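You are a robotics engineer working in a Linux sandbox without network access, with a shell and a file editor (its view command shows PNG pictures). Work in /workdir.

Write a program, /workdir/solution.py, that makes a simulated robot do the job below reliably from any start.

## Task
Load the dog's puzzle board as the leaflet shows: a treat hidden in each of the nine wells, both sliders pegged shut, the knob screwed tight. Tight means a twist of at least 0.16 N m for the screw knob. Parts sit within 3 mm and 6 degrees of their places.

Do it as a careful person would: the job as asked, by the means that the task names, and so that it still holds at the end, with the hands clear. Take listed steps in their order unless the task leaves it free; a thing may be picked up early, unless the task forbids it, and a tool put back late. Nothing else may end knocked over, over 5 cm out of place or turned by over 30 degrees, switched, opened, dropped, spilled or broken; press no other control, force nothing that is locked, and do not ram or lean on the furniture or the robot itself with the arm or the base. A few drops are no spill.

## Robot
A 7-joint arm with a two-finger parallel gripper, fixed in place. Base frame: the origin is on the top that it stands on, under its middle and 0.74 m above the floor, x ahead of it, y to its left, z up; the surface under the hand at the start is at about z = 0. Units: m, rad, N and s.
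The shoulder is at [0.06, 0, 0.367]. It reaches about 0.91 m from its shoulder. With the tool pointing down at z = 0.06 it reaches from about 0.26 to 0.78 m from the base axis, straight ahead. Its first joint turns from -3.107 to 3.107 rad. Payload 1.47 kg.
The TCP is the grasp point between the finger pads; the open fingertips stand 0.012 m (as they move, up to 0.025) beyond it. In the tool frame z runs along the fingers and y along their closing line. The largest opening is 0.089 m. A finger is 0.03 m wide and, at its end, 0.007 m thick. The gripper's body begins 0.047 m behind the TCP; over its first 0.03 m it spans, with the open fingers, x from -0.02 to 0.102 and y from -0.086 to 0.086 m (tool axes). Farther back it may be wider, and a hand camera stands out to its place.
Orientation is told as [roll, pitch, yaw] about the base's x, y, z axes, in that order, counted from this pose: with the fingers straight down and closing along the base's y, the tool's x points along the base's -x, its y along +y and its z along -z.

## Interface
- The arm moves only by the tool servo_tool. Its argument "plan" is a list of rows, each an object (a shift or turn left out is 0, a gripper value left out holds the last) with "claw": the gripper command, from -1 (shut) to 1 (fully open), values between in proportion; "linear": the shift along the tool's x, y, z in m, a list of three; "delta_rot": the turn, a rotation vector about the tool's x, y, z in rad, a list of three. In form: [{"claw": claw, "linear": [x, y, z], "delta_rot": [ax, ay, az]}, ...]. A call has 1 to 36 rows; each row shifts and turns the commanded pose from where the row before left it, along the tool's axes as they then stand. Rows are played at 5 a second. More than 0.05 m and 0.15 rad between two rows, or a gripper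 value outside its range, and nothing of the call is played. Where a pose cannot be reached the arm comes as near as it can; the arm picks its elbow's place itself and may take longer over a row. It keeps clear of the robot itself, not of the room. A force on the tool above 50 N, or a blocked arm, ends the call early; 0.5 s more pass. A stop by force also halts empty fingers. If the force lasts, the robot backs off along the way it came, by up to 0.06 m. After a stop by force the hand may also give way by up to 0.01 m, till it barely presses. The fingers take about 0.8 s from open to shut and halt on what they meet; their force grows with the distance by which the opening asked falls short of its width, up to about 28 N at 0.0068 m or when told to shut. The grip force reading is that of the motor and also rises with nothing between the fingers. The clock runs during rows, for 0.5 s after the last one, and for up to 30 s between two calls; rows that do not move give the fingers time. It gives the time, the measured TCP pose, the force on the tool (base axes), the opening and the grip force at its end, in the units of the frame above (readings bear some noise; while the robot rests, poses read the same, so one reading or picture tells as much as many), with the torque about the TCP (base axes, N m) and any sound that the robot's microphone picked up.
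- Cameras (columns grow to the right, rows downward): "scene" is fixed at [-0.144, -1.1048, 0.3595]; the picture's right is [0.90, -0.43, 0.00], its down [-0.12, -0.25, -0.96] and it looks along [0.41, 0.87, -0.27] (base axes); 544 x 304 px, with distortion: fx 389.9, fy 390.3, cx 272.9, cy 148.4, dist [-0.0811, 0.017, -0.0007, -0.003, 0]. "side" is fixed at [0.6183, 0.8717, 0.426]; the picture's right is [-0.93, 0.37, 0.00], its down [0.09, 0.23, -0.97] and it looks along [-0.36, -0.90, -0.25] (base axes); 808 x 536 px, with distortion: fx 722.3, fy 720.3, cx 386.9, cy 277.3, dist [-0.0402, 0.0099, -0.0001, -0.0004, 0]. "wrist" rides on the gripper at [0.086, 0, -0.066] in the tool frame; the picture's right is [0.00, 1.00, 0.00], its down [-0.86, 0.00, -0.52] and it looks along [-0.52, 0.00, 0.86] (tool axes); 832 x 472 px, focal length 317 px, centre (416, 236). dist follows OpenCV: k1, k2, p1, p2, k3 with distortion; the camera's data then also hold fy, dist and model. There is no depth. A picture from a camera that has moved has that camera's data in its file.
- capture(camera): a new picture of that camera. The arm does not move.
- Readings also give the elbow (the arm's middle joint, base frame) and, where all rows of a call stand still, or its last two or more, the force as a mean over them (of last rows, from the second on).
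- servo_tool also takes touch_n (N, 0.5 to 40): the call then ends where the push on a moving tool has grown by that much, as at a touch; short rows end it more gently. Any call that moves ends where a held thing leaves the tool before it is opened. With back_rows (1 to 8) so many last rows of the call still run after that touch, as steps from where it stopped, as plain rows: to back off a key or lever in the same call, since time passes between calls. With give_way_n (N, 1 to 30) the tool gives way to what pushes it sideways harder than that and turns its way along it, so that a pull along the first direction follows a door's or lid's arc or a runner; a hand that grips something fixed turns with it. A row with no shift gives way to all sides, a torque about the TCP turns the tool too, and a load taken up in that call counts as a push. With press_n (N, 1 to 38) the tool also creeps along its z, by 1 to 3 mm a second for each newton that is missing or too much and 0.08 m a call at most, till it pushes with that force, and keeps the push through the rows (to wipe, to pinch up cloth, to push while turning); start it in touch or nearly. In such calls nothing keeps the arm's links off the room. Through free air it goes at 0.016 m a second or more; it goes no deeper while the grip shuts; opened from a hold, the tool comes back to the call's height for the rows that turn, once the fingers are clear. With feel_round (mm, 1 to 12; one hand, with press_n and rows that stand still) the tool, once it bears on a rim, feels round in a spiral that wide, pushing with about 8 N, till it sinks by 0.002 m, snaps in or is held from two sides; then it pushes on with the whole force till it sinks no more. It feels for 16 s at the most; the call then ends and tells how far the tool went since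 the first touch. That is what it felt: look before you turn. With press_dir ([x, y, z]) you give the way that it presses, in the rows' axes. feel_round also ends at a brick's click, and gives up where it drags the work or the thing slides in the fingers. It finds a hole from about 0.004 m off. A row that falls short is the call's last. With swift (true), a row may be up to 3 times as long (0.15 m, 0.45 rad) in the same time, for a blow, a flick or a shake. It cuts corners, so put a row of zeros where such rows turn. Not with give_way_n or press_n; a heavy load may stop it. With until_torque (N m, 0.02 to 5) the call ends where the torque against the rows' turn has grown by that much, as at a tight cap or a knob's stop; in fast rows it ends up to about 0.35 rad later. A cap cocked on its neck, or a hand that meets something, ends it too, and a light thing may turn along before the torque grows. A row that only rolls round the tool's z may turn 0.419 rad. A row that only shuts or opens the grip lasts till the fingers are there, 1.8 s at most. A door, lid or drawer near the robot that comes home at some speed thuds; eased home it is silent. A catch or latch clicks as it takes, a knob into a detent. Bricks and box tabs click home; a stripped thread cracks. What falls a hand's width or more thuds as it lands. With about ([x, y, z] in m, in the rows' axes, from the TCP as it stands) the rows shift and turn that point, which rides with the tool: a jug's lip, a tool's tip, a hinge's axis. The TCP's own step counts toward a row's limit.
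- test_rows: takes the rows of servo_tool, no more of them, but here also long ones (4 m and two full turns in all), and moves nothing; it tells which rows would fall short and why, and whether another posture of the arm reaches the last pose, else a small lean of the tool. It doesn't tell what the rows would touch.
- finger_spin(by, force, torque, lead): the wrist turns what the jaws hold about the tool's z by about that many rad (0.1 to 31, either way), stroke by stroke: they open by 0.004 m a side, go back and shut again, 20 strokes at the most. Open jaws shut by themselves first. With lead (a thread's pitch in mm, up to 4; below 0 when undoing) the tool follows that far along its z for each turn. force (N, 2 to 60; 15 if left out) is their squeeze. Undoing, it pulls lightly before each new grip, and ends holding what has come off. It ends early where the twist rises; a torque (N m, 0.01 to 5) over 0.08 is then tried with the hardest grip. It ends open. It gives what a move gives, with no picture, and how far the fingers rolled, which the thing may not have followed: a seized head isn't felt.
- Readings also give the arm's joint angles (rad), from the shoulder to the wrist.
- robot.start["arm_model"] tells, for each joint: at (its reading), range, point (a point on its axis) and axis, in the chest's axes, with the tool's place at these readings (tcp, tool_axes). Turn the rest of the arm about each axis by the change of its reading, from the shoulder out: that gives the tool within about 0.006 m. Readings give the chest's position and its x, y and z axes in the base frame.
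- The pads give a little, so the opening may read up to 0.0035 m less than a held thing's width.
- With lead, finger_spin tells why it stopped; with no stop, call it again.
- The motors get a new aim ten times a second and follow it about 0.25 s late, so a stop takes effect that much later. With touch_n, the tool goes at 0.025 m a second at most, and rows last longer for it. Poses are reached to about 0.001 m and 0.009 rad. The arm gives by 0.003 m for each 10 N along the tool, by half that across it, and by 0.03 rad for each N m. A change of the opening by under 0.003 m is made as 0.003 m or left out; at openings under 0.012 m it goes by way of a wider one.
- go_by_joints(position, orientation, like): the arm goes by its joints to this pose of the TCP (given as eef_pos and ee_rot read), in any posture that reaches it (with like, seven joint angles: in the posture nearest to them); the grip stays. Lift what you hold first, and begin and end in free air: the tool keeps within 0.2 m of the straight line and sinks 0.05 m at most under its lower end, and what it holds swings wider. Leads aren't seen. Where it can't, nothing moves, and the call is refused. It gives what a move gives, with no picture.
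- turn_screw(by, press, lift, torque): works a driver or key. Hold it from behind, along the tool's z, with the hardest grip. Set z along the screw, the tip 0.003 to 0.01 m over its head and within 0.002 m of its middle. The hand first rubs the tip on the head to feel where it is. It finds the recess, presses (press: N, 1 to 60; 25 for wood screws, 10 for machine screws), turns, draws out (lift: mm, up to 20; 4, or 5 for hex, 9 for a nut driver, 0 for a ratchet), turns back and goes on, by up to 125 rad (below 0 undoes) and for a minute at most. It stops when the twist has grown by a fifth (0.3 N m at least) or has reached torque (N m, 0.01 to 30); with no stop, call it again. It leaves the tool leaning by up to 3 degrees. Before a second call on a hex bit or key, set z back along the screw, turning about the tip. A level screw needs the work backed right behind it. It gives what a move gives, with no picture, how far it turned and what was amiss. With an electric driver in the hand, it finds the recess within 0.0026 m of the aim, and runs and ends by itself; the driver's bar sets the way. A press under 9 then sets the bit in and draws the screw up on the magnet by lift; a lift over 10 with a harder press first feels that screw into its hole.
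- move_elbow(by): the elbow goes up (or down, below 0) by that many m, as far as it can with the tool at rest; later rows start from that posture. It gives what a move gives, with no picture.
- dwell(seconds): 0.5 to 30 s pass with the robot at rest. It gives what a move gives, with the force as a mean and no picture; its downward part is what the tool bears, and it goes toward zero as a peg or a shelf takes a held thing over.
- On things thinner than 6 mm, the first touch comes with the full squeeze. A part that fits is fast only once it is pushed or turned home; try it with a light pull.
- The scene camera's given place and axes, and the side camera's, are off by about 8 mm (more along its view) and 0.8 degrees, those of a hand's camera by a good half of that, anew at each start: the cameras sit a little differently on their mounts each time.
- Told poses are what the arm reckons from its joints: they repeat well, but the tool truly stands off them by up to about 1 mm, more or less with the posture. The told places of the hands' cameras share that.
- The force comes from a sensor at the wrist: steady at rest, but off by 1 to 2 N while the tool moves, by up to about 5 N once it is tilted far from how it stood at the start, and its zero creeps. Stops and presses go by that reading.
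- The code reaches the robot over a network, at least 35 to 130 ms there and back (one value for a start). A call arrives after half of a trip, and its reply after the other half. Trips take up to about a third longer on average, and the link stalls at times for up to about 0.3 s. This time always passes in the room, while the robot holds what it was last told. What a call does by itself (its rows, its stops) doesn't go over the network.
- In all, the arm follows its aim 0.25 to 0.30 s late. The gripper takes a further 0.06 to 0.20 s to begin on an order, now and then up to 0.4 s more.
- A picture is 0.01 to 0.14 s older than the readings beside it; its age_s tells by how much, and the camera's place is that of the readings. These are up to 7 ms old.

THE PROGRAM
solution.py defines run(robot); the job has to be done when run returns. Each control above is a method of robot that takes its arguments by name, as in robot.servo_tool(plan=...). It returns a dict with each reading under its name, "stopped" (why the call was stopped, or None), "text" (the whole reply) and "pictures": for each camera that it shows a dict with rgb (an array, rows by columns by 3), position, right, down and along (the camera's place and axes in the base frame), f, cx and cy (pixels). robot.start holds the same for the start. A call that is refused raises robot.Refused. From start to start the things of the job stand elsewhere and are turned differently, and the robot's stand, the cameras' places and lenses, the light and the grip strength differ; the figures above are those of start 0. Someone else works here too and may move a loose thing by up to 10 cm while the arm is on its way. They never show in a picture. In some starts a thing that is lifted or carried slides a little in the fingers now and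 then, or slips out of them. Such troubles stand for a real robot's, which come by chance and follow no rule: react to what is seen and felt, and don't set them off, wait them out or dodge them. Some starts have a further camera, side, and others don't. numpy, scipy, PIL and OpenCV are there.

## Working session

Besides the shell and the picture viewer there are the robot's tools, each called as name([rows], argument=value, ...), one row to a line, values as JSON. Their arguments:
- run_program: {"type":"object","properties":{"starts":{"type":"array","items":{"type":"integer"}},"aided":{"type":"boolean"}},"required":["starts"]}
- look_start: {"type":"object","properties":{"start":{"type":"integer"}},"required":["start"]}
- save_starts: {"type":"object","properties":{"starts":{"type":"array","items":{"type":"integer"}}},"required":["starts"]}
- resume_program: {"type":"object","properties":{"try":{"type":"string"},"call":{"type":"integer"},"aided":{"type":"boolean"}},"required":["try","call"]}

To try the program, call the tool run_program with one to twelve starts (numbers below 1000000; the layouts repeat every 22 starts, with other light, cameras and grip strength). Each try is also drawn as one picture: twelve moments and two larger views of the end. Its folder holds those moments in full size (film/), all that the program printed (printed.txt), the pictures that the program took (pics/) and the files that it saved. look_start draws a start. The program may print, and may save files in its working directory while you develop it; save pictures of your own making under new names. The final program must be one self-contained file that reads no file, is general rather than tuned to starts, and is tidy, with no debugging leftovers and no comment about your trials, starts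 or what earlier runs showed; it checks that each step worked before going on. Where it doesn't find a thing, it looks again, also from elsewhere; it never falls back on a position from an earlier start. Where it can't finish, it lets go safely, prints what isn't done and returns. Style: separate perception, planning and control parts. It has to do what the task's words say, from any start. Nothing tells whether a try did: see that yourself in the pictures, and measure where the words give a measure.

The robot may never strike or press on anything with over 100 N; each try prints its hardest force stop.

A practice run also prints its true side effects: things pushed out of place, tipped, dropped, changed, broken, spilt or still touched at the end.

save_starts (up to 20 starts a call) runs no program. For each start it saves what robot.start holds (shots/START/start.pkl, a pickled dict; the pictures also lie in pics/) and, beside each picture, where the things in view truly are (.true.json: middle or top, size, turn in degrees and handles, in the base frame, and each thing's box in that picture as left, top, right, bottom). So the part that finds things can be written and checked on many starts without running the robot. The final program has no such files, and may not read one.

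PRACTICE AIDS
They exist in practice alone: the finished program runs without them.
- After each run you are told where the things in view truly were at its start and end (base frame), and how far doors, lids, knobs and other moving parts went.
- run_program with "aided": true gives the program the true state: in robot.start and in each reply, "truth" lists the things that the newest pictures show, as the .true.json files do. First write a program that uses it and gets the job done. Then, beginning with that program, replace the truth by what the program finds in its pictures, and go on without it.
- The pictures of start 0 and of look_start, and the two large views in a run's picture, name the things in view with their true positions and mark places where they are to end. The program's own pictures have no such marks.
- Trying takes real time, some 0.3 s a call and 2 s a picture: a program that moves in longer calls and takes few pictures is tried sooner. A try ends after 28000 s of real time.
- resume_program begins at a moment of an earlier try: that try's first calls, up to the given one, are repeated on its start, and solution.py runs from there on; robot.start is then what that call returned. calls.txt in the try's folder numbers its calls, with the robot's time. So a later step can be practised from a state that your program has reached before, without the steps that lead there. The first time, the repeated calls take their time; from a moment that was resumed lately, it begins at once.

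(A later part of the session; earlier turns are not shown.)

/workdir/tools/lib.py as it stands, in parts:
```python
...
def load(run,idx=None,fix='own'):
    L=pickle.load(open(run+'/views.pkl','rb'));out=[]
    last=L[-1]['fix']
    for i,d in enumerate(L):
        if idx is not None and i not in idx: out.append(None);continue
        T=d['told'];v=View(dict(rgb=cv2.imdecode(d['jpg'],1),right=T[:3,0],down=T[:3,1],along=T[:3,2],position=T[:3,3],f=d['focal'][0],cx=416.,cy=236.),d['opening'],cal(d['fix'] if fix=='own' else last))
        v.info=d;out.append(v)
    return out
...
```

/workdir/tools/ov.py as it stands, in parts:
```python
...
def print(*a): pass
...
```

run_program(starts=[2000,2001,2002,2003,2004,2005,2006,2007,2008,2009,2010])

```text
start 2000: the program ran to its end; ended at 1116 s after 762 calls; force stops 0; side effects: none; picture: runs/040_start2000/film.png
truly, at the start (base frame, m): puzzle board middle [0.248, 0.07, 0.031], turned -89.0 degrees; liver treat middle [0.197, 0.415, 0.012], turned -115.0 degrees; liver treat middle [0.186, 0.37, 0.012], turned -98.0 degrees; liver treat middle [0.242, 0.404, 0.012], turned -110.0 degrees; liver treat middle [0.231, 0.359, 0.012], turned -93.0 degrees; liver treat middle [0.22, 0.314, 0.012], turned -99.0 degrees; liver treat middle [0.287, 0.392, 0.012], turned -105.0 degrees; liver treat middle [0.276, 0.348, 0.012], turned -111.0 degrees; liver treat middle [0.264, 0.303, 0.012], turned -94.0 degrees; cover cup middle [0.345, -0.187, 0.024], turned -22.0 degrees; cover cup middle [0.355, -0.26, 0.024], turned 0.0 degrees; cover cup middle [0.351, -0.362, 0.024], turned -4.0 degrees; bone block middle [0.283, -0.15, 0.013], turned -88.0 degrees; bone block middle [0.263, -0.257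, 0.013], turned -90.0 degrees; slider lid middle [0.122, -0.187, 0.016], turned -84.0 degrees; locking peg middle [0.288, -0.328, 0.025], turned 7.0 degrees
truly, at the end (base frame, m): puzzle board middle [0.245, 0.069, 0.031], turned -89.0 degrees; liver treat middle [0.242, 0.033, 0.026], turned -165.0 degrees; liver treat middle [0.31, 0.07, 0.029], turned -149.0 degrees; liver treat middle [0.311, 0.134, 0.029], turned -164.0 degrees; liver treat middle [0.178, 0.023, 0.018], turned -164.0 degrees; liver treat middle [0.274, 0.198, 0.016], turned -127.0 degrees; liver treat middle [0.313, 0.006, 0.029], turned 166.0 degrees; cover cup middle [0.311, 0.07, 0.05], turned 31.0 degrees; cover cup middle [0.313, 0.006, 0.05], turned 38.0 degrees; cover cup middle [0.311, 0.134, 0.05], turned 75.0 degrees; bone block middle [0.176, 0.113, 0.042], turned -89.0 degrees; bone block middle [0.178, 0.022, 0.042], turned -89.0 degrees; slider lid middle [0.28, -0.056, 0.043], turned 1.0 degrees; locking peg middle [0.245, -0.058, 0.036], turned 36.0 degrees; slider lid middle [0.274, 0.195, 0.043], turned 0.0 degrees; locking peg middle [0.24, 0.194, 0.036], turned 109.0 degrees
Setback: the treat lies otherwise than it seemed.
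Setback: the knob didn't get tight.
Setback: the knob didn't get tight.
Setback: the knob didn't get tight.
Setback: the block didn't go in.
Done: the board is loaded.

start 2001: the program ran to its end; ended at 999 s after 622 calls; force stops 0; side effects: none; picture: runs/040_start2001/film.png
truly, at the start (base frame, m): puzzle board middle [0.326, 0.096, 0.031], turned -34.0 degrees; liver treat middle [-0.013, 0.266, 0.012], turned -36.0 degrees; liver treat middle [0.028, 0.247, 0.012], turned -19.0 degrees; liver treat middle [0.07, 0.227, 0.012], turned -25.0 degrees; liver treat middle [0.007, 0.308, 0.012], turned -31.0 degrees; liver treat middle [0.048, 0.288, 0.012], turned -14.0 degrees; liver treat middle [0.09, 0.269, 0.012], turned -20.0 degrees; liver treat middle [0.026, 0.35, 0.012], turned -26.0 degrees; liver treat middle [0.068, 0.33, 0.012], turned -32.0 degrees; liver treat middle [0.109, 0.31, 0.012], turned -15.0 degrees; cover cup middle [0.547, -0.008, 0.024], turned 53.0 degrees; cover cup middle [0.58, -0.083, 0.024], turned 57.0 degrees; cover cup middle [0.652, -0.006, 0.024], turned 39.0 degrees; bone block middle [0.483, -0.067, 0.013], turned -46.0 degrees; bone block middle [0.557, -0.152, 0.013], turned -48.0 degrees; slider lid middle [0.413, -0.135, 0.016], turned -60.0 degrees
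truly, at the end (base frame, m): puzzle board middle [0.326, 0.096, 0.031], turned -34.0 degrees; liver treat middle [0.326, 0.015, 0.018], turned -94.0 degrees; liver treat middle [0.447, 0.05, 0.016], turned -78.0 degrees; liver treat middle [0.251, 0.064, 0.018], turned -64.0 degrees; liver treat middle [0.293, 0.112, 0.026], turned -64.0 degrees; liver treat middle [0.239, 0.191, 0.016], turned -50.0 degrees; cover cup middle [0.364, 0.151, 0.05], turned 91.0 degrees; cover cup middle [0.31, 0.186, 0.05], turned 110.0 degrees; cover cup middle [0.416, 0.115, 0.05], turned 55.0 degrees; bone block middle [0.326, 0.014, 0.042], turned -34.0 degrees; bone block middle [0.25, 0.064, 0.042], turned -34.0 degrees; slider lid middle [0.448, 0.051, 0.043], turned 56.0 degrees; locking peg middle [0.429, 0.023, 0.036], turned 119.0 degrees; slider lid middle [0.24, 0.192, 0.043], turned 56.0 degrees; locking peg middle [0.219, 0.164, 0.036], turned 130.0 degrees; swivel bar middle [0.325, 0.093, 0.043], turned 146.0 degrees
Setback: the board didn't stay in one place.
Done: the board is loaded.

start 2002: the program ran to its end; ended at 980 s after 611 calls; force stops 0; side effects: none; picture: runs/040_start2002/film.png
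truly, at the start (base frame, m): puzzle board middle [0.227, -0.236, 0.031], turned -94.0 degrees; liver treat middle [0.207, 0.134, 0.012], turned -124.0 degrees; liver treat middle [0.189, 0.092, 0.012], turned -107.0 degrees; liver treat middle [0.171, 0.049, 0.012], turned -113.0 degrees; liver treat middle [0.25, 0.116, 0.012], turned -119.0 degrees; liver treat middle [0.232, 0.074, 0.012], turned -102.0 degrees; liver treat middle [0.214, 0.031, 0.012], turned -108.0 degrees; liver treat middle [0.292, 0.098, 0.012], turned -114.0 degrees; liver treat middle [0.274, 0.056, 0.012], turned -120.0 degrees; liver treat middle [0.256, 0.013, 0.012], turned -103.0 degrees; cover cup middle [0.297, -0.473, 0.024], turned 29.0 degrees; cover cup middle [0.399, -0.541, 0.024], turned -9.0 degrees; cover cup middle [0.421, -0.634, 0.024], turned 10.0 degrees; bone block middle [0.413, -0.417, 0.013], turned -87.0 degrees; bone block middle [0.288, -0.566, 0.013], turned -112.0 degrees; slider lid middle [0.144, -0.451, 0.016], turned -69.0 degrees
truly, at the end (base frame, m): puzzle board middle [0.227, -0.236, 0.031], turned -94.0 degrees; liver treat middle [0.247, -0.364, 0.016], turned 86.0 degrees; liver treat middle [0.292, -0.242, 0.029], turned -140.0 degrees; liver treat middle [0.287, -0.306, 0.029], turned -155.0 degrees; liver treat middle [0.225, -0.2, 0.026], turned 130.0 degrees; liver treat middle [0.22, -0.273, 0.026], turned -155.0 degrees; liver treat middle [0.297, -0.178, 0.029], turned -109.0 degrees; liver treat middle [0.162, -0.187, 0.018], turned 115.0 degrees; liver treat middle [0.156, -0.276, 0.018], turned -154.0 degrees; liver treat middle [0.266, -0.113, 0.016], turned 176.0 degrees; cover cup middle [0.292, -0.24, 0.05], turned 36.0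 degrees; cover cup middle [0.297, -0.177, 0.05], turned 21.0 degrees; cover cup middle [0.288, -0.305, 0.05], turned 79.0 degrees; bone block middle [0.162, -0.186, 0.042], turned -94.0 degrees; bone block middle [0.156, -0.276, 0.042], turned -94.0 degrees; slider lid middle [0.267, -0.113, 0.043], turned -4.0 degrees
Setback: the treat lies otherwise than it seemed.
Done: the board is loaded.

start 2003: the program ran to its end; ended at 926 s after 575 calls; force stops 0; side effects: none; picture: runs/040_start2003/film.png
truly, at the start (base frame, m): puzzle board middle [0.31, 0.066, 0.031], turned -89.0 degrees; liver treat middle [0.203, 0.395, 0.012], turned -112.0 degrees; liver treat middle [0.194, 0.35, 0.012], turned -95.0 degrees; liver treat middle [0.184, 0.305, 0.012], turned -101.0 degrees; liver treat middle [0.248, 0.386, 0.012], turned -107.0 degrees; liver treat middle [0.239, 0.341, 0.012], turned -90.0 degrees; liver treat middle [0.23, 0.296, 0.012], turned -96.0 degrees; liver treat middle [0.293, 0.377, 0.012], turned -102.0 degrees; liver treat middle [0.284, 0.332, 0.012], turned -108.0 degrees; liver treat middle [0.275, 0.287, 0.012], turned -91.0 degrees; cover cup middle [0.392, -0.166, 0.024], turned -6.0 degrees; cover cup middle [0.345, -0.259, 0.024], turned -8.0 degrees; cover cup middle [0.452, -0.348, 0.024], turned -23.0 degrees; bone block middle [0.287, -0.17, 0.013], turned -101.0 degrees; bone block middle [0.277, -0.265, 0.013], turned -75.0 degrees; slider lid middle [0.178, -0.141, 0.016], turned -89.0 degrees
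truly, at the end (base frame, m): puzzle board middle [0.31, 0.066, 0.031], turned -89.0 degrees; liver treat middle [0.336, 0.192, 0.016], turned -147.0 degrees; liver treat middle [0.242, 0.02, 0.018], turned -179.0 degrees; liver treat middle [0.305, 0.103, 0.026], turned -164.0 degrees; liver treat middle [0.343, -0.059, 0.016], turned 166.0 degrees; liver treat middle [0.375, 0.068, 0.029], turned -118.0 degrees; liver treat middle [0.373, 0.132, 0.029], turned -148.0 degrees; liver treat middle [0.24, 0.11, 0.018], turned -148.0 degrees; liver treat middle [0.307, 0.031, 0.026], turned -179.0 degrees; liver treat middle [0.377, 0.003, 0.029], turned -118.0 degrees; cover cup middle [0.377, 0.004, 0.05], turned 46.0 degrees; cover cup middle [0.375, 0.131, 0.05], turned 53.0 degrees; cover cup middle [0.376, 0.068, 0.05], turned 39.0 degrees; bone block middle [0.241, 0.11, 0.042], turned -89.0 degrees; bone block middle [0.243, 0.02, 0.042], turned -89.0 degrees; slider lid middle [0.344, -0.059, 0.043], turned -89.0 degrees
Done: the board is loaded.

start 2004: the program ran to its end; ended at 945 s after 603 calls; force stops 0; side effects: none; picture: runs/040_start2004/film.png
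truly, at the start (base frame, m): puzzle board middle [0.245, -0.262, 0.031], turned -109.0 degrees; liver treat middle [0.188, 0.047, 0.012], turned -91.0 degrees; liver treat middle [0.183, 0.002, 0.012], turned -97.0 degrees; liver treat middle [0.239, 0.088, 0.012], turned -103.0 degrees; liver treat middle [0.234, 0.042, 0.012], turned -86.0 degrees; liver treat middle [0.228, -0.004, 0.012], turned -92.0 degrees; liver treat middle [0.285, 0.082, 0.012], turned -98.0 degrees; liver treat middle [0.279, 0.036, 0.012], turned -104.0 degrees; liver treat middle [0.274, -0.009, 0.012], turned -87.0 degrees; cover cup middle [0.393, -0.49, 0.024], turned 8.0 degrees; cover cup middle [0.413, -0.568, 0.024], turned -7.0 degrees; cover cup middle [0.486, -0.521, 0.024], turned -2.0 degrees; bone block middle [0.268, -0.504, 0.013], turned -101.0 degrees; bone block middle [0.293, -0.605, 0.013], turned -86.0 degrees; slider lid middle [0.19, -0.495, 0.016], turned -98.0 degrees; locking peg middle [0.153, -0.63, 0.025], turned -37.0 degrees
truly, at the end (base frame, m): puzzle board middle [0.245, -0.261, 0.031], turned -109.0 degrees; liver treat middle [0.309, -0.282, 0.029], turned -138.0 degrees; liver treat middle [0.328, -0.222, 0.029], turned -111.0 degrees; liver treat middle [0.166, -0.282, 0.018], turned -152.0 degrees; liver treat middle [0.232, -0.391, 0.016], turned 163.0 degrees; liver treat middle [0.314, -0.151, 0.016], turned -123.0 degrees; liver treat middle [0.196, -0.197, 0.018], turned -138.0 degrees; liver treat middle [0.23, -0.294, 0.026], turned -155.0 degrees; liver treat middle [0.253, -0.225, 0.026], turned -139.0 degrees; cover cup middle [0.329, -0.221, 0.05], turned 31.0 degrees; cover cup middle [0.307, -0.282, 0.05], turned 15.0 degrees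; cover cup middle [0.287, -0.343, 0.05], turned -17.0 degrees; bone block middle [0.196, -0.196, 0.042], turned -109.0 degrees; bone block middle [0.167, -0.282, 0.042], turned -109.0 degrees; slider lid middle [0.235, -0.39, 0.043], turned -18.0 degrees; locking peg middle [0.283, -0.141, 0.036], turned -3.0 degrees
Setback: the fingers met something at the treat.
Setback: the fingers met something at the treat.
Setback: the bar wasn't seen where it had been.
Done: the board is loaded.

start 2005: the program ran to its end; ended at 948 s after 602 calls; force stops 0; side effects: none; picture: runs/040_start2005/film.png
truly, at the start (base frame, m): puzzle board middle [0.224, -0.244, 0.031], turned -84.0 degrees; liver treat middle [0.215, 0.119, 0.012], turned -129.0 degrees; liver treat middle [0.194, 0.078, 0.012], turned -112.0 degrees; liver treat middle [0.172, 0.038, 0.012], turned -118.0 degrees; liver treat middle [0.256, 0.097, 0.012], turned -124.0 degrees; liver treat middle [0.234, 0.057, 0.012], turned -107.0 degrees; liver treat middle [0.213, 0.016, 0.012], turned -113.0 degrees; liver treat middle [0.296, 0.076, 0.012], turned -119.0 degrees; liver treat middle [0.275, 0.035, 0.012], turned -125.0 degrees; liver treat middle [0.253, -0.006, 0.012], turned -108.0 degrees; cover cup middle [0.343, -0.458, 0.024], turned 7.0 degrees; cover cup middle [0.357, -0.565, 0.024], turned 2.0 degrees; cover cup middle [0.436, -0.659, 0.024], turned -1.0 degrees; bone block middle [0.272, -0.48, 0.013], turned -95.0 degrees; bone block middle [0.297, -0.565, 0.013], turned -89.0 degrees; slider lid middle [0.214, -0.484, 0.016], turned -92.0 degrees
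truly, at the end (base frame, m): puzzle board middle [0.224, -0.243, 0.031], turned -84.0 degrees; liver treat middle [0.266, -0.367, 0.016], turned 96.0 degrees; liver treat middle [0.296, -0.301, 0.029], turned -159.0 degrees; liver treat middle [0.283, -0.174, 0.029], turned -144.0 degrees; liver treat middle [0.216, -0.208, 0.026], turned 124.0 degrees; liver treat middle [0.152, -0.204, 0.018], turned -160.0 degrees; liver treat middle [0.223, -0.279, 0.026], turned -143.0 degrees; liver treat middle [0.289, -0.237, 0.029], turned 140.0 degrees; liver treat middle [0.159, -0.293, 0.018], turned -163.0 degrees; liver treat middle [0.241, -0.115, 0.016], turned -130.0 degrees; cover cup middle [0.289, -0.237, 0.05], turned 16.0 degrees; cover cup middle [0.283, -0.173, 0.05], turned 22.0 degrees; cover cup middle [0.296, -0.301, 0.05], turned 79.0 degrees; bone block middle [0.152, -0.205, 0.042], turned -84.0 degrees; bone block middle [0.16, -0.295, 0.042], turned -84.0 degrees; slider lid middle [0.267, -0.365, 0.043], turned 6.0 degrees
Setback: the jaws didn't close on the treat.
Setback: the fingers met something at the treat.
Done: the board is loaded.

start 2006: the program ran to its end; ended at 953 s after 607 calls; force stops 0; side effects: none; picture: runs/040_start2006/film.png
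truly, at the start (base frame, m): puzzle board middle [0.275, -0.067, 0.031], turned -100.0 degrees; liver treat middle [0.184, 0.294, 0.012], turned -117.0 degrees; liver treat middle [0.171, 0.249, 0.012], turned -100.0 degrees; liver treat middle [0.158, 0.205, 0.012], turned -106.0 degrees; liver treat middle [0.228, 0.281, 0.012], turned -112.0 degrees; liver treat middle [0.215, 0.236, 0.012], turned -95.0 degrees; liver treat middle [0.202, 0.192, 0.012], turned -101.0 degrees; liver treat middle [0.272, 0.268, 0.012], turned -107.0 degrees; liver treat middle [0.259, 0.223, 0.012], turned -113.0 degrees; liver treat middle [0.246, 0.179, 0.012], turned -96.0 degrees; cover cup middle [0.385, -0.297, 0.024], turned -7.0 degrees; cover cup middle [0.347, -0.372, 0.024], turned 4.0 degrees; cover cup middle [0.485, -0.373, 0.024], turned 37.0 degrees; bone block middle [0.27, -0.305, 0.013], turned -66.0 degrees; bone block middle [0.269, -0.407, 0.013], turned -96.0 degrees; slider lid middle [0.069, -0.203, 0.016], turned -123.0 degrees
truly, at the end (base frame, m): puzzle board middle [0.272, -0.067, 0.031], turned -101.0 degrees; liver treat middle [0.274, -0.03, 0.026], turned 169.0 degrees; liver treat middle [0.278, -0.197, 0.016], turned 139.0 degrees; liver treat middle [0.325, -0.143, 0.029], turned -117.0 degrees; liver treat middle [0.326, 0.052, 0.016], turned -172.0 degrees; liver treat middle [0.197, -0.098, 0.018], turned 139.0 degrees; liver treat middle [0.349, -0.018, 0.029], turned -161.0 degrees; liver treat middle [0.213, -0.01, 0.018], turned 170.0 degrees; liver treat middle [0.261, -0.1, 0.026], turned 156.0 degrees; liver treat middle [0.336, -0.079, 0.029], turned 139.0 degrees; cover cup middle [0.338, -0.079, 0.05], turned 22.0 degrees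; cover cup middle [0.325, -0.142, 0.05], turned 25.0 degrees; cover cup middle [0.349, -0.016, 0.05], turned 83.0 degrees; bone block middle [0.197, -0.098, 0.042], turned -101.0 degrees; bone block middle [0.214, -0.01, 0.042], turned -100.0 degrees; slider lid middle [0.281, -0.196, 0.043], turned -11.0 degrees
Setback: the treat lies otherwise than it seemed.
Setback: the knob didn't get tight.
Done: the board is loaded.

start 2007: the program ran to its end; ended at 960 s after 609 calls; force stops 0; side effects: none; picture: runs/040_start2007/film.png
truly, at the start (base frame, m): puzzle board middle [0.266, 0.065, 0.031], turned -94.0 degrees; liver treat middle [0.172, 0.413, 0.012], turned -112.0 degrees; liver treat middle [0.164, 0.368, 0.012], turned -95.0 degrees; liver treat middle [0.155, 0.322, 0.012], turned -101.0 degrees; liver treat middle [0.217, 0.404, 0.012], turned -107.0 degrees; liver treat middle [0.209, 0.359, 0.012], turned -90.0 degrees; liver treat middle [0.2, 0.314, 0.012], turned -96.0 degrees; liver treat middle [0.263, 0.395, 0.012], turned -102.0 degrees; liver treat middle [0.254, 0.35, 0.012], turned -108.0 degrees; liver treat middle [0.245, 0.305, 0.012], turned -91.0 degrees; cover cup middle [0.364, -0.167, 0.024], turned 6.0 degrees; cover cup middle [0.354, -0.235, 0.024], turned 6.0 degrees; cover cup middle [0.378, -0.311, 0.024], turned 32.0 degrees; bone block middle [0.297, -0.151, 0.013], turned -84.0 degrees; bone block middle [0.292, -0.278, 0.013], turned -100.0 degrees; slider lid middle [0.13, -0.204, 0.016], turned -119.0 degrees
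truly, at the end (base frame, m): puzzle board middle [0.264, 0.064, 0.031], turned -94.0 degrees; liver treat middle [0.285, -0.065, 0.016], turned 160.0 degrees; liver treat middle [0.199, 0.113, 0.018], turned -138.0 degrees; liver treat middle [0.264, 0.1, 0.026], turned -154.0 degrees; liver treat middle [0.303, 0.188, 0.016], turned -94.0 degrees; liver treat middle [0.331, 0.059, 0.029], turned -170.0 degrees; liver treat middle [0.335, 0.123, 0.029], turned -169.0 degrees; liver treat middle [0.193, 0.023, 0.018], turned -170.0 degrees; liver treat middle [0.257, 0.029, 0.026], turned -170.0 degrees; liver treat middle [0.325, -0.005, 0.029], turned -169.0 degrees; cover cup middle [0.325, -0.005, 0.05], turned 70.0 degrees; cover cup middle [0.33, 0.059, 0.05], turned 58.0 degrees; cover cup middle [0.335, 0.123, 0.05], turned 108.0 degrees; bone block middle [0.194, 0.024, 0.042], turned -94.0 degrees; bone block middle [0.2, 0.114, 0.042], turned -94.0 degrees; slider lid middle [0.286, -0.064, 0.043], turned -94.0 degrees
Setback: the treat lies otherwise than it seemed.
Done: the board is loaded.

start 2008: the program ran to its end; ended at 975 s after 611 calls; force stops 0; side effects: none; picture: runs/040_start2008/film.png
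truly, at the start (base frame, m): puzzle board middle [0.248, 0.159, 0.031], turned -88.0 degrees; liver treat middle [0.171, 0.509, 0.012], turned -86.0 degrees; liver treat middle [0.182, 0.465, 0.012], turned -69.0 degrees; liver treat middle [0.194, 0.42, 0.012], turned -75.0 degrees; liver treat middle [0.215, 0.521, 0.012], turned -81.0 degrees; liver treat middle [0.227, 0.477, 0.012], turned -64.0 degrees; liver treat middle [0.238, 0.432, 0.012], turned -70.0 degrees; liver treat middle [0.26, 0.533, 0.012], turned -76.0 degrees; liver treat middle [0.271, 0.488, 0.012], turned -82.0 degrees; liver treat middle [0.283, 0.444, 0.012], turned -65.0 degrees; cover cup middle [0.421, 0.001, 0.024], turned -1.0 degrees; cover cup middle [0.366, -0.143, 0.024], turned -26.0 degrees; cover cup middle [0.415, -0.262, 0.024], turned -11.0 degrees; bone block middle [0.268, -0.057, 0.013], turned -87.0 degrees; bone block middle [0.287, -0.144, 0.013], turned -108.0 degrees; slider lid middle [0.154, -0.07, 0.016], turned -117.0 degrees
truly, at the end (base frame, m): puzzle board middle [0.248, 0.159, 0.031], turned -88.0 degrees; liver treat middle [0.273, 0.286, 0.016], turned -132.0 degrees; liver treat middle [0.178, 0.202, 0.018], turned -118.0 degrees; liver treat middle [0.242, 0.195, 0.026], turned -131.0 degrees; liver treat middle [0.283, 0.033, 0.016], turned -89.0 degrees; liver treat middle [0.314, 0.162, 0.029], turned -57.0 degrees; liver treat middle [0.312, 0.226, 0.029], turned -147.0 degrees; liver treat middle [0.316, 0.097, 0.029], turned -179.0 degrees; liver treat middle [0.244, 0.122, 0.026], turned -148.0 degrees; liver treat middle [0.182, 0.111, 0.018], turned -43.0 degrees; cover cup middle [0.316, 0.097, 0.05], turned -32.0 degrees; cover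 cup middle [0.314, 0.162, 0.05], turned 37.0 degrees; cover cup middle [0.311, 0.226, 0.05], turned 72.0 degrees; bone block middle [0.182, 0.111, 0.042], turned -87.0 degrees; bone block middle [0.178, 0.201, 0.042], turned -88.0 degrees; slider lid middle [0.284, 0.034, 0.043], turned -87.0 degrees
Setback: the treat slipped out of the fingers.
Setback: the jaws didn't close on the treat.
Setback: the knob didn't get tight.
Done: the board is loaded.

start 2009: the program ran to its end; ended at 925 s after 709 calls; force stops 0; side effects: none; picture: runs/040_start2009/film.png
truly, at the start (base frame, m): puzzle board middle [0.349, -0.311, 0.031], turned -4.0 degrees; liver treat middle [0.007, -0.45, 0.012], turned -25.0 degrees; liver treat middle [0.051, -0.46, 0.012], turned -8.0 degrees; liver treat middle [0.096, -0.471, 0.012], turned -14.0 degrees; liver treat middle [0.017, -0.405, 0.012], turned -20.0 degrees; liver treat middle [0.062, -0.416, 0.012], turned -3.0 degrees; liver treat middle [0.107, -0.427, 0.012], turned -9.0 degrees; liver treat middle [0.028, -0.36, 0.012], turned -15.0 degrees; liver treat middle [0.073, -0.371, 0.012], turned -21.0 degrees; liver treat middle [0.118, -0.382, 0.012], turned -4.0 degrees; cover cup middle [0.575, -0.1, 0.024], turned 83.0 degrees; cover cup middle [0.644, -0.063, 0.024], turned 104.0 degrees; cover cup middle [0.724, -0.117, 0.024], turned 121.0 degrees; bone block middle [0.605, -0.269, 0.013], turned 0.0 degrees; bone block middle [0.69, -0.282, 0.013], turned -7.0 degrees; slider lid middle [0.577, -0.449, 0.016], turned -6.0 degrees
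truly, at the end (base frame, m): puzzle board middle [0.349, -0.311, 0.031], turned -4.0 degrees; liver treat middle [0.388, -0.382, 0.018], turned 42.0 degrees; liver treat middle [0.226, -0.271, 0.016], turned 85.0 degrees; liver treat middle [0.302, -0.375, 0.018], turned 25.0 degrees; liver treat middle [0.477, -0.29, 0.016], turned 87.0 degrees; liver treat middle [0.314, -0.313, 0.026], turned 41.0 degrees; liver treat middle [0.385, -0.316, 0.026], turned 40.0 degrees; liver treat middle [0.29, -0.24, 0.029], turned 25.0 degrees; liver treat middle [0.417, -0.249, 0.029], turned 56.0 degrees; liver treat middle [0.355, -0.245, 0.029], turned 56.0 degrees; cover cup middle [0.575, -0.1, 0.024], turned 83.0 degrees; cover cup middle [0.644, -0.063, 0.024], turned 104.0 degrees; cover cup middle [0.724, -0.117, 0.024], turned 121.0 degrees; bone block middle [0.605, -0.269, 0.013], turned 0.0 degrees; bone block middle [0.69, -0.282, 0.013], turned -7.0 degrees; slider lid middle [0.477, -0.288, 0.043], turned -94.0 degrees
Setback: the peg slipped out of the fingers.
Setback: no peg is in sight.
Setback: no peg is in sight.
Setback: no peg is in sight.
Setback: no peg is in sight.
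Not done: peg, bar, knob, block, block, cup, cup, cup, tightening the knob, the last look.

start 2010: the program ran to its end; ended at 1078 s after 723 calls; force stops 0; side effects: none; picture: runs/040_start2010/film.png
truly, at the start (base frame, m): puzzle board middle [0.238, -0.169, 0.031], turned -89.0 degrees; liver treat middle [0.169, 0.223, 0.012], turned -107.0 degrees; liver treat middle [0.164, 0.177, 0.012], turned -90.0 degrees; liver treat middle [0.159, 0.131, 0.012], turned -96.0 degrees; liver treat middle [0.215, 0.218, 0.012], turned -102.0 degrees; liver treat middle [0.21, 0.172, 0.012], turned -85.0 degrees; liver treat middle [0.205, 0.126, 0.012], turned -91.0 degrees; liver treat middle [0.26, 0.213, 0.012], turned -97.0 degrees; liver treat middle [0.255, 0.167, 0.012], turned -103.0 degrees; liver treat middle [0.251, 0.122, 0.012], turned -86.0 degrees; cover cup middle [0.431, -0.38, 0.024], turned 2.0 degrees; cover cup middle [0.433, -0.448, 0.024], turned -34.0 degrees; cover cup middle [0.397, -0.55, 0.024], turned 17.0 degrees; bone block middle [0.276, -0.409, 0.013], turned -103.0 degrees; bone block middle [0.27, -0.513, 0.013], turned -98.0 degrees; slider lid middle [0.093, -0.377, 0.016], turned -57.0 degrees
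truly, at the end (base frame, m): puzzle board middle [0.233, -0.168, 0.031], turned -89.0 degrees; liver treat middle [0.164, -0.212, 0.018], turned 120.0 degrees; liver treat middle [0.299, -0.168, 0.029], turned -120.0 degrees; liver treat middle [0.3, -0.233, 0.029], turned -119.0 degrees; liver treat middle [0.229, -0.133, 0.026], turned 135.0 degrees; liver treat middle [0.229, -0.204, 0.026], turned -137.0 degrees; liver treat middle [0.165, -0.124, 0.018], turned -137.0 degrees; liver treat middle [0.262, -0.042, 0.016], turned 165.0 degrees; liver treat middle [0.299, -0.105, 0.029], turned 164.0 degrees; liver treat middle [0.264, -0.295, 0.016], turned 177.0 degrees; cover cup middle [0.3, -0.231, 0.05], turned -16.0 degrees; cover cup middle [0.299, -0.167, 0.05], turned -8.0 degrees; cover cup middle [0.298, -0.103, 0.05], turned 48.0 degrees; bone block middle [0.165, -0.124, 0.042], turned -90.0 degrees; bone block middle [0.166, -0.213, 0.042], turned -89.0 degrees; slider lid middle [0.266, -0.294, 0.043], turned 1.0 degrees
Setback: the jaws didn't close on the treat.
Setback: the knob didn't get tight.
Setback: the knob didn't get tight.
Setback: the knob didn't get tight.
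Setback: the knob didn't get tight.
Setback: the knob didn't get tight.
Setback: the knob didn't get tight.
Setback: the block slipped out of the fingers.
Done: the board is loaded.
```

View /workdir/runs/040_start2009/film.png

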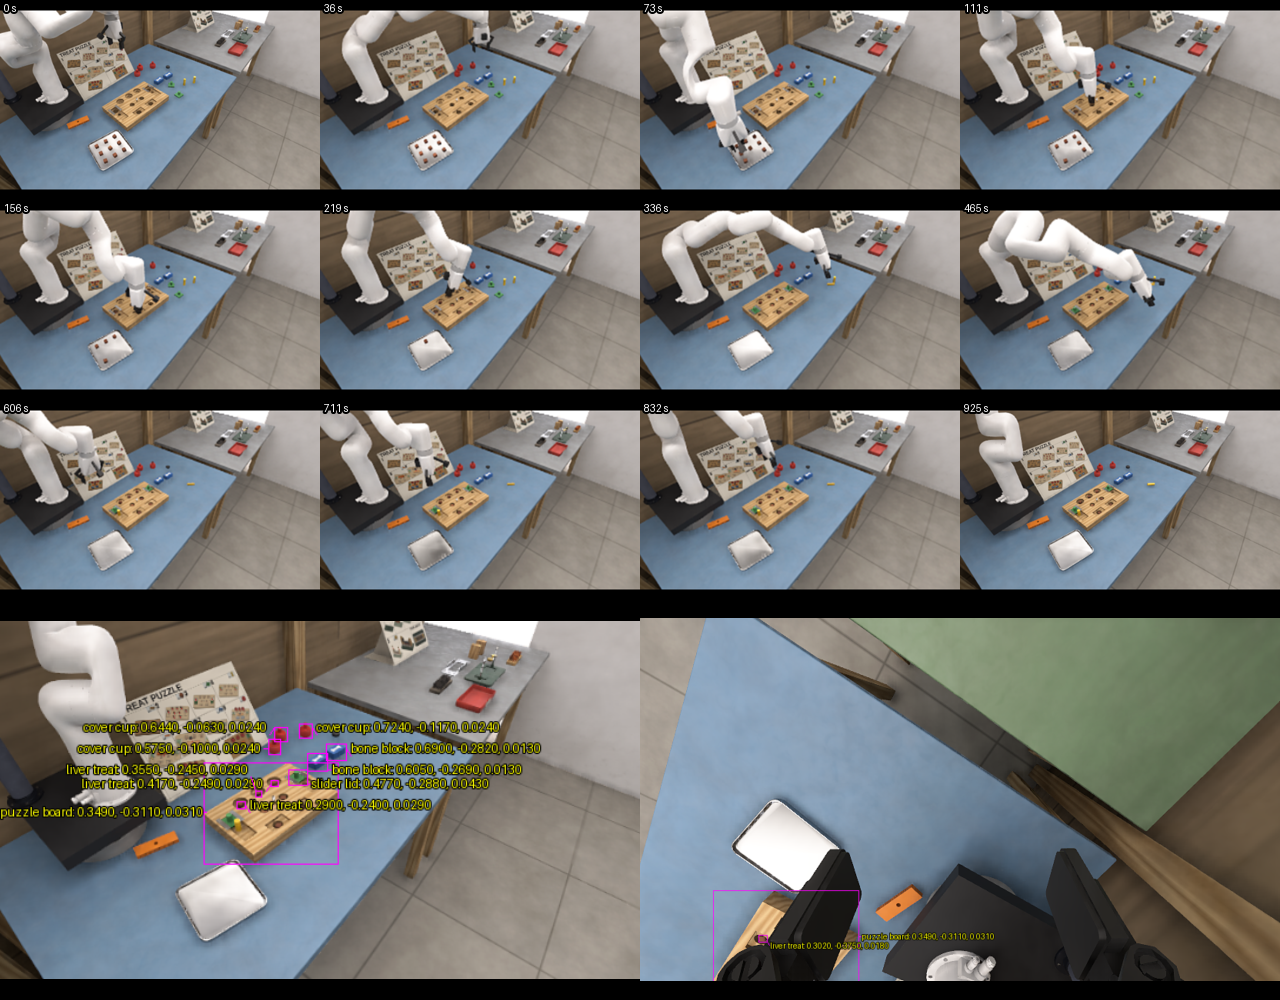

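```bash
cd /workdir; ls runs/040_start2009 runs/040_start2009/film; ls runs/040_start2009/pics | wc -l; cat runs/040_start2009/printed.txt; sed -n 1,5p runs/040_start2009/calls.txt; grep -n "left the tool" runs/040_start2009/calls.txt | head
```

```text
runs/040_start2009:
calls.txt
film
film.png
pics
printed.txt
solution.py

runs/040_start2009/film:
00_0s.png
01_36s.png
02_73s.png
03_111s.png
04_156s.png
05_219s.png
06_336s.png
07_465s.png
08_606s.png
09_711s.png
10_832s.png
11_925s.png
314
Setback: the peg slipped out of the fingers.
Setback: no peg is in sight.
Setback: no peg is in sight.
Setback: no peg is in sight.
Setback: no peg is in sight.
Not done: peg, bar, knob, block, block, cup, cup, cup, tightening the knob, the last look.
1 1.7 s servo_tool
2 5.6 s go_by_joints
3 5.8 s capture
4 6.8 s test_rows
5 8.9 s servo_tool
```

```bash
cd /workdir; awk '$2>315 && $2<470' runs/040_start2009/calls.txt | awk '{printf "%s:%s:%s ", $1,$2,substr($4,1,4)}'; echo; ls runs/040_start2009/pics | grep png | tr '\n' ' ' | cut -c1-3000; cat tools/pic.py; cat tools/lib.py
```

```text
231:315.1:serv 232:316.5:serv 233:316.8:test 234:318.6:serv 235:320.0:go_b 236:320.1:test 237:322.8:serv 238:323.9:go_b 239:324.1:test 240:326.8:serv 241:326.8:capt 242:327.4:test 243:328.9:serv 244:330.2:go_b 245:330.3:capt 246:330.8:test 247:332.1:serv 248:332.2:capt 249:332.6:test 250:333.9:go_b 251:335.8:serv 252:335.9:capt 253:336.4:test 254:339.9:serv 255:341.2:go_b 256:341.3:capt 257:341.9:test 258:346.0:serv 259:347.3:go_b 260:348.4:go_b 261:349.7:serv 262:349.8:capt 263:350.3:test 264:352.4:serv 265:352.5:capt 266:353.1:test 267:354.7:serv 268:354.8:capt 269:355.3:test 270:357.4:serv 271:358.6:go_b 272:358.7:capt 273:359.3:test 274:361.2:serv 275:361.3:capt 276:361.9:test 277:365.8:serv 278:365.9:capt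 279:366.4:test 280:369.4:serv 281:369.5:capt 282:370.2:test 283:371.9:serv 284:371.9:capt 285:372.5:test 286:375.3:serv 287:375.4:capt 288:376.4:test 289:380.3:serv 290:381.5:go_b 291:381.6:capt 292:382.1:test 293:383.4:go_b 294:385.4:serv 295:386.5:go_b 296:386.6:capt 297:387.1:test 298:389.9:serv 299:390.0:capt 300:390.5:test 301:391.6:go_b 302:395.3:serv 303:396.6:go_b 304:396.6:capt 305:397.5:test 306:402.3:serv 307:403.8:go_b 308:403.9:capt 309:404.9:test 310:406.3:go_b 311:410.9:serv 312:411.0:capt 313:412.2:test 314:417.2:serv 315:418.7:go_b 316:419.8:serv 317:419.9:capt 318:420.4:test 319:422.5:serv 320:423.9:go_b 321:425.7:serv 322:425.8:capt 323:426.7:test 324:427.8:go_b 325:429.0:serv 326:430.3:go_b 327:432.3:serv 328:434.1:go_b 329:436.9:serv 330:437.0:capt 331:438.5:test 332:440.8:serv 333:442.7:go_b 334:443.9:serv 335:444.8:go_b 336:444.9:capt 337:445.9:test 338:448.0:serv 339:449.5:go_b 340:449.6:capt 341:450.1:test 342:452.0:serv 343:452.1:capt 344:452.6:test 345:455.1:serv 346:456.3:go_b 347:457.3:serv 348:458.3:go_b 349:458.4:capt 350:459.6:test 351:465.5:serv 352:467.7:go_b 353:469.5:go_b 
000_scene.png 000_side.png 000_wrist.png 004_wrist.png 007_wrist.png 011_wrist.png 015_wrist.png 020_wrist.png 025_wrist.png 029_wrist.png 033_wrist.png 038_wrist.png 042_wrist.png 051_wrist.png 059_wrist.png 065_wrist.png 076_wrist.png 084_wrist.png 089_wrist.png 098_wrist.png 103_wrist.png 107_wrist.png 115_wrist.png 123_wrist.png 127_wrist.png 135_wrist.png 143_wrist.png 146_wrist.png 154_wrist.png 161_wrist.png 164_wrist.png 173_wrist.png 179_wrist.png 183_wrist.png 192_wrist.png 198_wrist.png 202_wrist.png 211_wrist.png 219_wrist.png 222_wrist.png 231_wrist.png 238_wrist.png 242_wrist.png 251_wrist.png 261_wrist.png 264_wrist.png 278_wrist.png 282_wrist.png 285_wrist.png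 290_wrist.png 294_wrist.png 300_wrist.png 303_wrist.png 307_wrist.png 311_wrist.png 314_wrist.png 317_wrist.png 320_wrist.png 323_wrist.png 327_wrist.png 331_wrist.png 336_wrist.png 339_wrist.png 345_wrist.png 349_wrist.png 353_wrist.png 359_wrist.png 364_wrist.png 372_wrist.png 379_wrist.png 383_wrist.png 386_wrist.png 392_wrist.png 399_wrist.png 408_wrist.png 418_wrist.png 421_wrist.png 424_wrist.png 427_wrist.png 432_wrist.png 439_wrist.png 445_wrist.png 448_wrist.png 451_wrist.png 455_wrist.png 458_wrist.png 462_wrist.png 465_wrist.png 468_wrist.png 471_wrist.png 475_wrist.png 480_wrist.png 483_wrist.png 487_wrist.png 492_wrist.png 496_wrist.png 500_wrist.png 505_wrist.png 514_wrist.png 520_wrist.png 524_wrist.png 527_wrist.png 533_wrist.png 540_wrist.png 543_wrist.png 547_wrist.png 550_wrist.png 554_wrist.png 560_wrist.png 563_wrist.png 566_wrist.png 571_wrist.png 574_wrist.png 577_wrist.png 580_wrist.png 583_wrist.png 586_wrist.png 590_wrist.png 595_wrist.png 599_wrist.png 603_wrist.png 607_wrist.png 611_wrist.png 615_wrist.png 620_wrist.png 629_wrist.png 635_wrist.png 639_wrist.png 642_wrist.png 648_wrist.png 654_wrist.png 657_wrist.png 661_wrist.png 664_wrist.png 668_wrist.png 674_wrist.png 677_wrist.png 680_wrist.png 684_wrist.png 687_wrist.png 690_wrist.png 693_wrist.png 697_wrist.png 700_wrist.png 704_wrist.png 709_wrist.png 712_wrist.png 716_wrist.png 720_wrist.png 724_wrist.png 729_wrist.png 734_wrist.png 742_wrist.png 748_wrist.png 752_wrist.png 755_wrist.png 761_wrist.png 
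# pic.py run cols scale idx[:x0,y0,x1,y1] ...
exec(open('/workdir/tools/lib.py').read())
run,cols,k='/workdir/runs/'+sys.argv[1].split('/')[-1],int(sys.argv[2]),float(sys.argv[3])
A=[a.split(':') for a in sys.argv[4:]];V=load(run,[int(a[0]) for a in A]);ims=[];box=(0,0,832,472)
for a in A:
    if len(a)>1: box=eval(a[1])
    z=zoom(V[int(a[0])],box,k).copy();cv2.putText(z,a[0],(3,18),0,.6,(255,0,0),2);ims.append(z)
save('/tmp/a.png',tile(ims,cols))
import glob,pickle,json,sys,time
for f in sorted(glob.glob('/workdir/src/*.py')): exec(compile(open(f).read(),f,'exec'))
np.set_printoptions(suppress=True,linewidth=200)
def save(name,im): cv2.imwrite(name,np.ascontiguousarray(im[:,:,::-1]))
def tile(ims,cols):
    ims=list(ims)
    while len(ims)%cols: ims.append(ims[0]*0)
    return np.vstack([np.hstack(ims[i:i+cols]) for i in range(0,len(ims),cols)])
def zoom(view,box,k,pts=(),cols=((0,255,0),(255,0,255),(0,0,255))):
    x0,y0=int(box[0]),int(box[1]);x1,y1=x0+int(round(box[2]-box[0])),y0+int(round(box[3]-box[1]))
    pad=cv2.copyMakeBorder(view.rgb,300,300,300,300,cv2.BORDER_CONSTANT)
    im=cv2.resize(pad[y0+300:y1+300,x0+300:x1+300],None,fx=k,fy=k,interpolation=cv2.INTER_CUBIC)
    for P,c in zip(pts,cols):
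        for u in P: cv2.circle(im,tuple(int(round(a)) for a in np.clip((u-(x0,y0)+.5)*k-.5,-9999,9999)),1,c,-1)
    return im
def load(run,idx=None,fix='own'):
    L=pickle.load(open(run+'/views.pkl','rb'));out=[]
    last=L[-1]['fix']
    for i,d in enumerate(L):
        if idx is not None and i not in idx: out.append(None);continue
        T=d['told'];v=View(dict(rgb=cv2.imdecode(d['jpg'],1),right=T[:3,0],down=T[:3,1],along=T[:3,2],position=T[:3,3],f=d['focal'][0],cx=416.,cy=236.),d['opening'],cal(d['fix'] if fix=='own' else last))
        v.info=d;out.append(v)
    return out
def cal(f): return Calibration() if f is None else Calibration(*f) if isinstance(f,tuple) else Calibration(f,np.ones(3))
def scene_of(d):
    s=Scene();s.board,s.leaflet,s.table=d['board'],d['leaflet'],d['table']
    s.wall=None if d['wall'] is None else Prism(d['wall'],3.0,0.5,0.0,2.0)
    s.filled=[SEATS[i] for i in d['filled']];s.loose=[Thing(KINDS[k],p,None,*m) for k,p,*m in d['loose']]
    s.overviews=[View(dict(rgb=r,right=T[:3,0],down=T[:3,1],along=T[:3,2],position=T[:3,3],f=f[0],cx=416.,cy=236.),o,cal(d['fix'])) for r,T,f,o in d['over']]
    return s
```

```bash
cd /workdir; cat > tools/fp.py <<'E'
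# fp.py RUN cols scale n n n ... : pictures of a final-build run
import sys,cv2,numpy as np
run,cols,k=sys.argv[1],int(sys.argv[2]),float(sys.argv[3]);ims=[]
for n in sys.argv[4:]:
    im=cv2.resize(cv2.imread(f'/workdir/runs/{run}/pics/{int(n):03d}_wrist.png'),None,fx=k,fy=k,interpolation=cv2.INTER_AREA);cv2.putText(im,n,(3,18),0,.6,(0,0,255),2);ims.append(im)
while len(ims)%cols: ims.append(ims[0]*0)
cv2.imwrite('/tmp/a.png',np.vstack([np.hstack(ims[i:i+cols]) for i in range(0,len(ims),cols)]))
E
python3 tools/fp.py 040_start2009 4 0.45 278 282 285 290 294 300 303 307 311 314 317 320 323 327 331 336; cat runs/040_start2009/pics/290_wrist.json
```

```text
{"position": [0.7268, -0.4777, 0.1964], "right": [-0.8653, -0.5012, 0.002], "down": [-0.4958, 0.8564, 0.1439], "along": [-0.0737, 0.1234, -0.9896], "f": 317.1, "cx": 416.0, "cy": 236.0, "age_s": 0.05}
```

View /tmp/a.png

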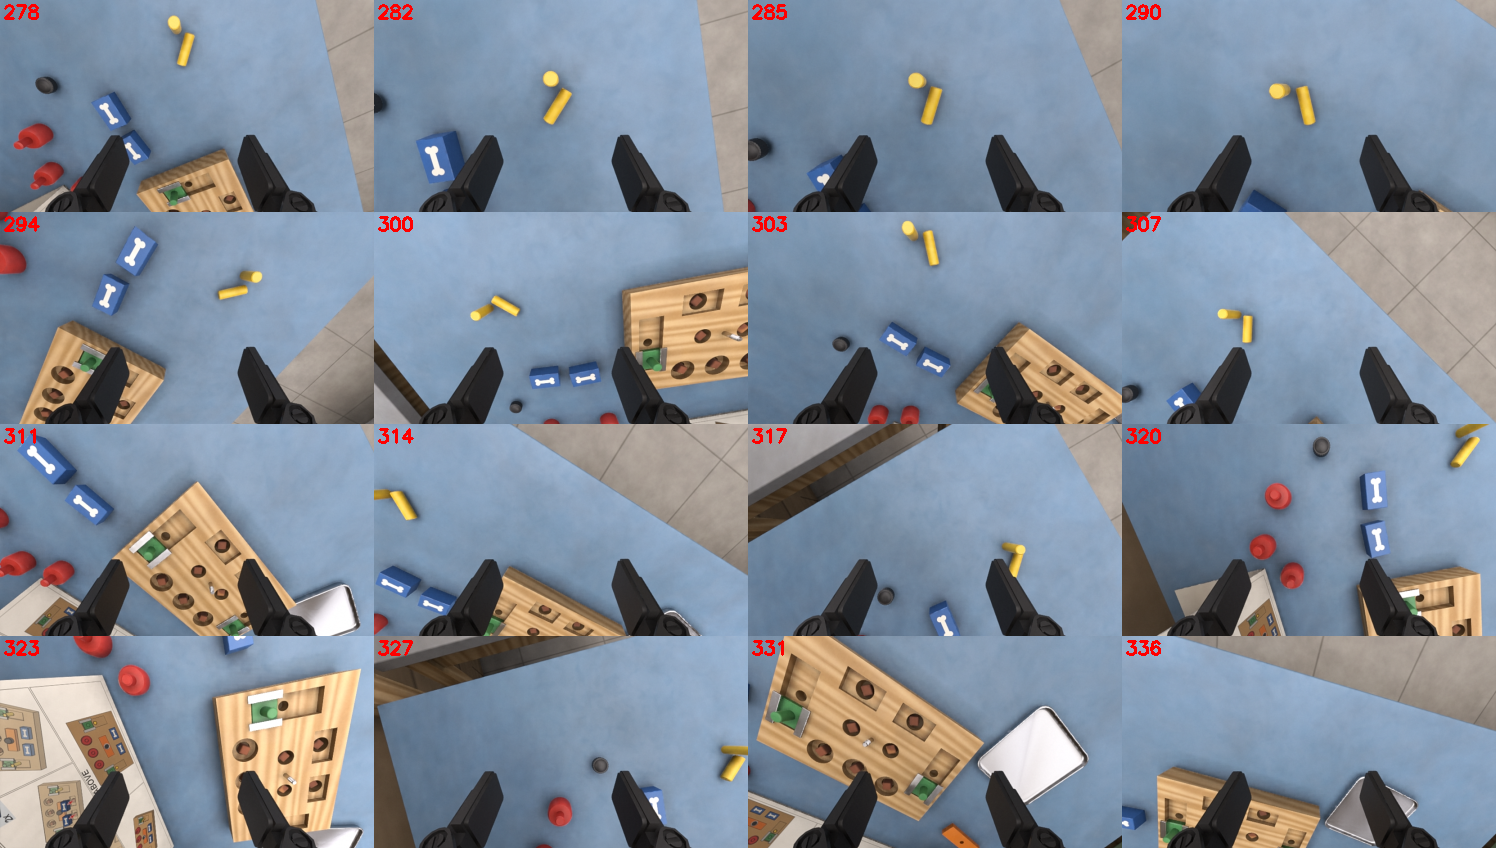

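```bash
cd /workdir; for n in 278 282 285 290 294 300; do python3 -c "
import json;d=json.load(open('runs/040_start2009/pics/${n}_wrist.json'));print($n,d['position'],d['along'])"; done; sed -n '/def search(self/,/def views_of/p' src/i_job.py
```

```text
278 [0.7086, -0.45, 0.2612] [-0.2931, 0.1701, -0.9408]
282 [0.741, -0.4626, 0.1997] [-0.1368, 0.0369, -0.9899]
285 [0.7381, -0.4689, 0.1985] [-0.1281, 0.0708, -0.9893]
290 [0.7268, -0.4777, 0.1964] [-0.0737, 0.1234, -0.9896]
294 [0.7081, -0.3574, 0.265] [-0.2857, -0.171, -0.9429]
300 [0.6021, -0.4948, 0.2643] [0.0853, 0.3247, -0.942]
    def search(self, kind):
        """Looks for one more part of a kind: first where one went missing, then all over the table."""
        scene = self.scene
        origin, known, tried = scene.last_seen.get(kind, scene.board[:3, 3]), list(scene.loose), []

        def nearest_first(places):
            return sorted(places, key=lambda place: norm(place - origin))

        spots = nearest_first(spot for spot in scene.table_points(0.2, 0.0) if 0.15 < polar(spot)[0] < 0.9)
        for spot, swivelled in [(origin, None), (origin, 1.2), (origin, -1.2)] + [(spot, None) for spot in spots]:
            view, board = self.look_at(spot, 0.28, swivelled)
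            if view is None:
                continue
            for seat in SEATS:
                if seat.kind is kind and seat not in scene.filled and scene.shows_entered(view, board, seat):
                    return scene.filled.append(seat)
            known = [thing for thing in scene.loose if thing in known or thing.kind is not kind]
            places = [thing.pose[:3, 3] for thing in scene.parts(kind) if thing not in known]
            places += nearest_first(place for _, place in scene.unexplained(view, kind, scene.loose))
            for place in places:
                if all(norm(place - other) > 0.025 for other in tried):
                    tried.append(place)
                    if self.examine(kind, place, known):
                        return
            if any(thing not in known for thing in scene.parts(kind)):
                return
        self.vain_searches += 1
        raise Setback(f"no {kind.name} is in sight")

    def examine(self, kind, place, known):
        """Looks at a place from several sides to learn how the part there lies. Tells whether one does."""
        scene, sights, masks = self.scene, [], []
        start = np.copysign(1.4, swivel(self.arm.tool))
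        for distance, swivelled in itertools.product((0.19, 0.26), (start, 0.0, -start)):
            view, _ = self.look_at(place, distance, swivelled, -0.1)
            found = [] if view is None else scene.unexplained(view, kind, known)
            found = [patch for patch in found if norm(patch[1] - place) < 0.04]
            if found:
                masks.append(min(found, key=lambda patch: norm(patch[1] - place))[0])
                sights.append((view, (scene.explained(view, kind, known) | other_colours(view, kind)) & ~masks[-1]))
            elif view is not None and not masks and distance > 0.2:
                return False
            if len(sights) == 3:
                break
        if len(sights) < 2 or np.ptp([view.eye for view, _ in sights], axis=0).max() < 0.05:
            return False
        pose = fit_stray(kind, sights, masks, scene.ground(carved=True))
        if pose is None:
            return False
        scene.loose = [t for t in scene.loose if t in known or gap(t.pose, pose) > 0.04]
        stands = tilt_of(pose) == 0 and pose[2, 3] < 0.002 + TRAY_FLOOR * (kind is TREAT)
        scene.loose.append(Thing(kind, pose, sights[-1][0], stray=not stands))
        return True

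    def views_of(self, seat):
```

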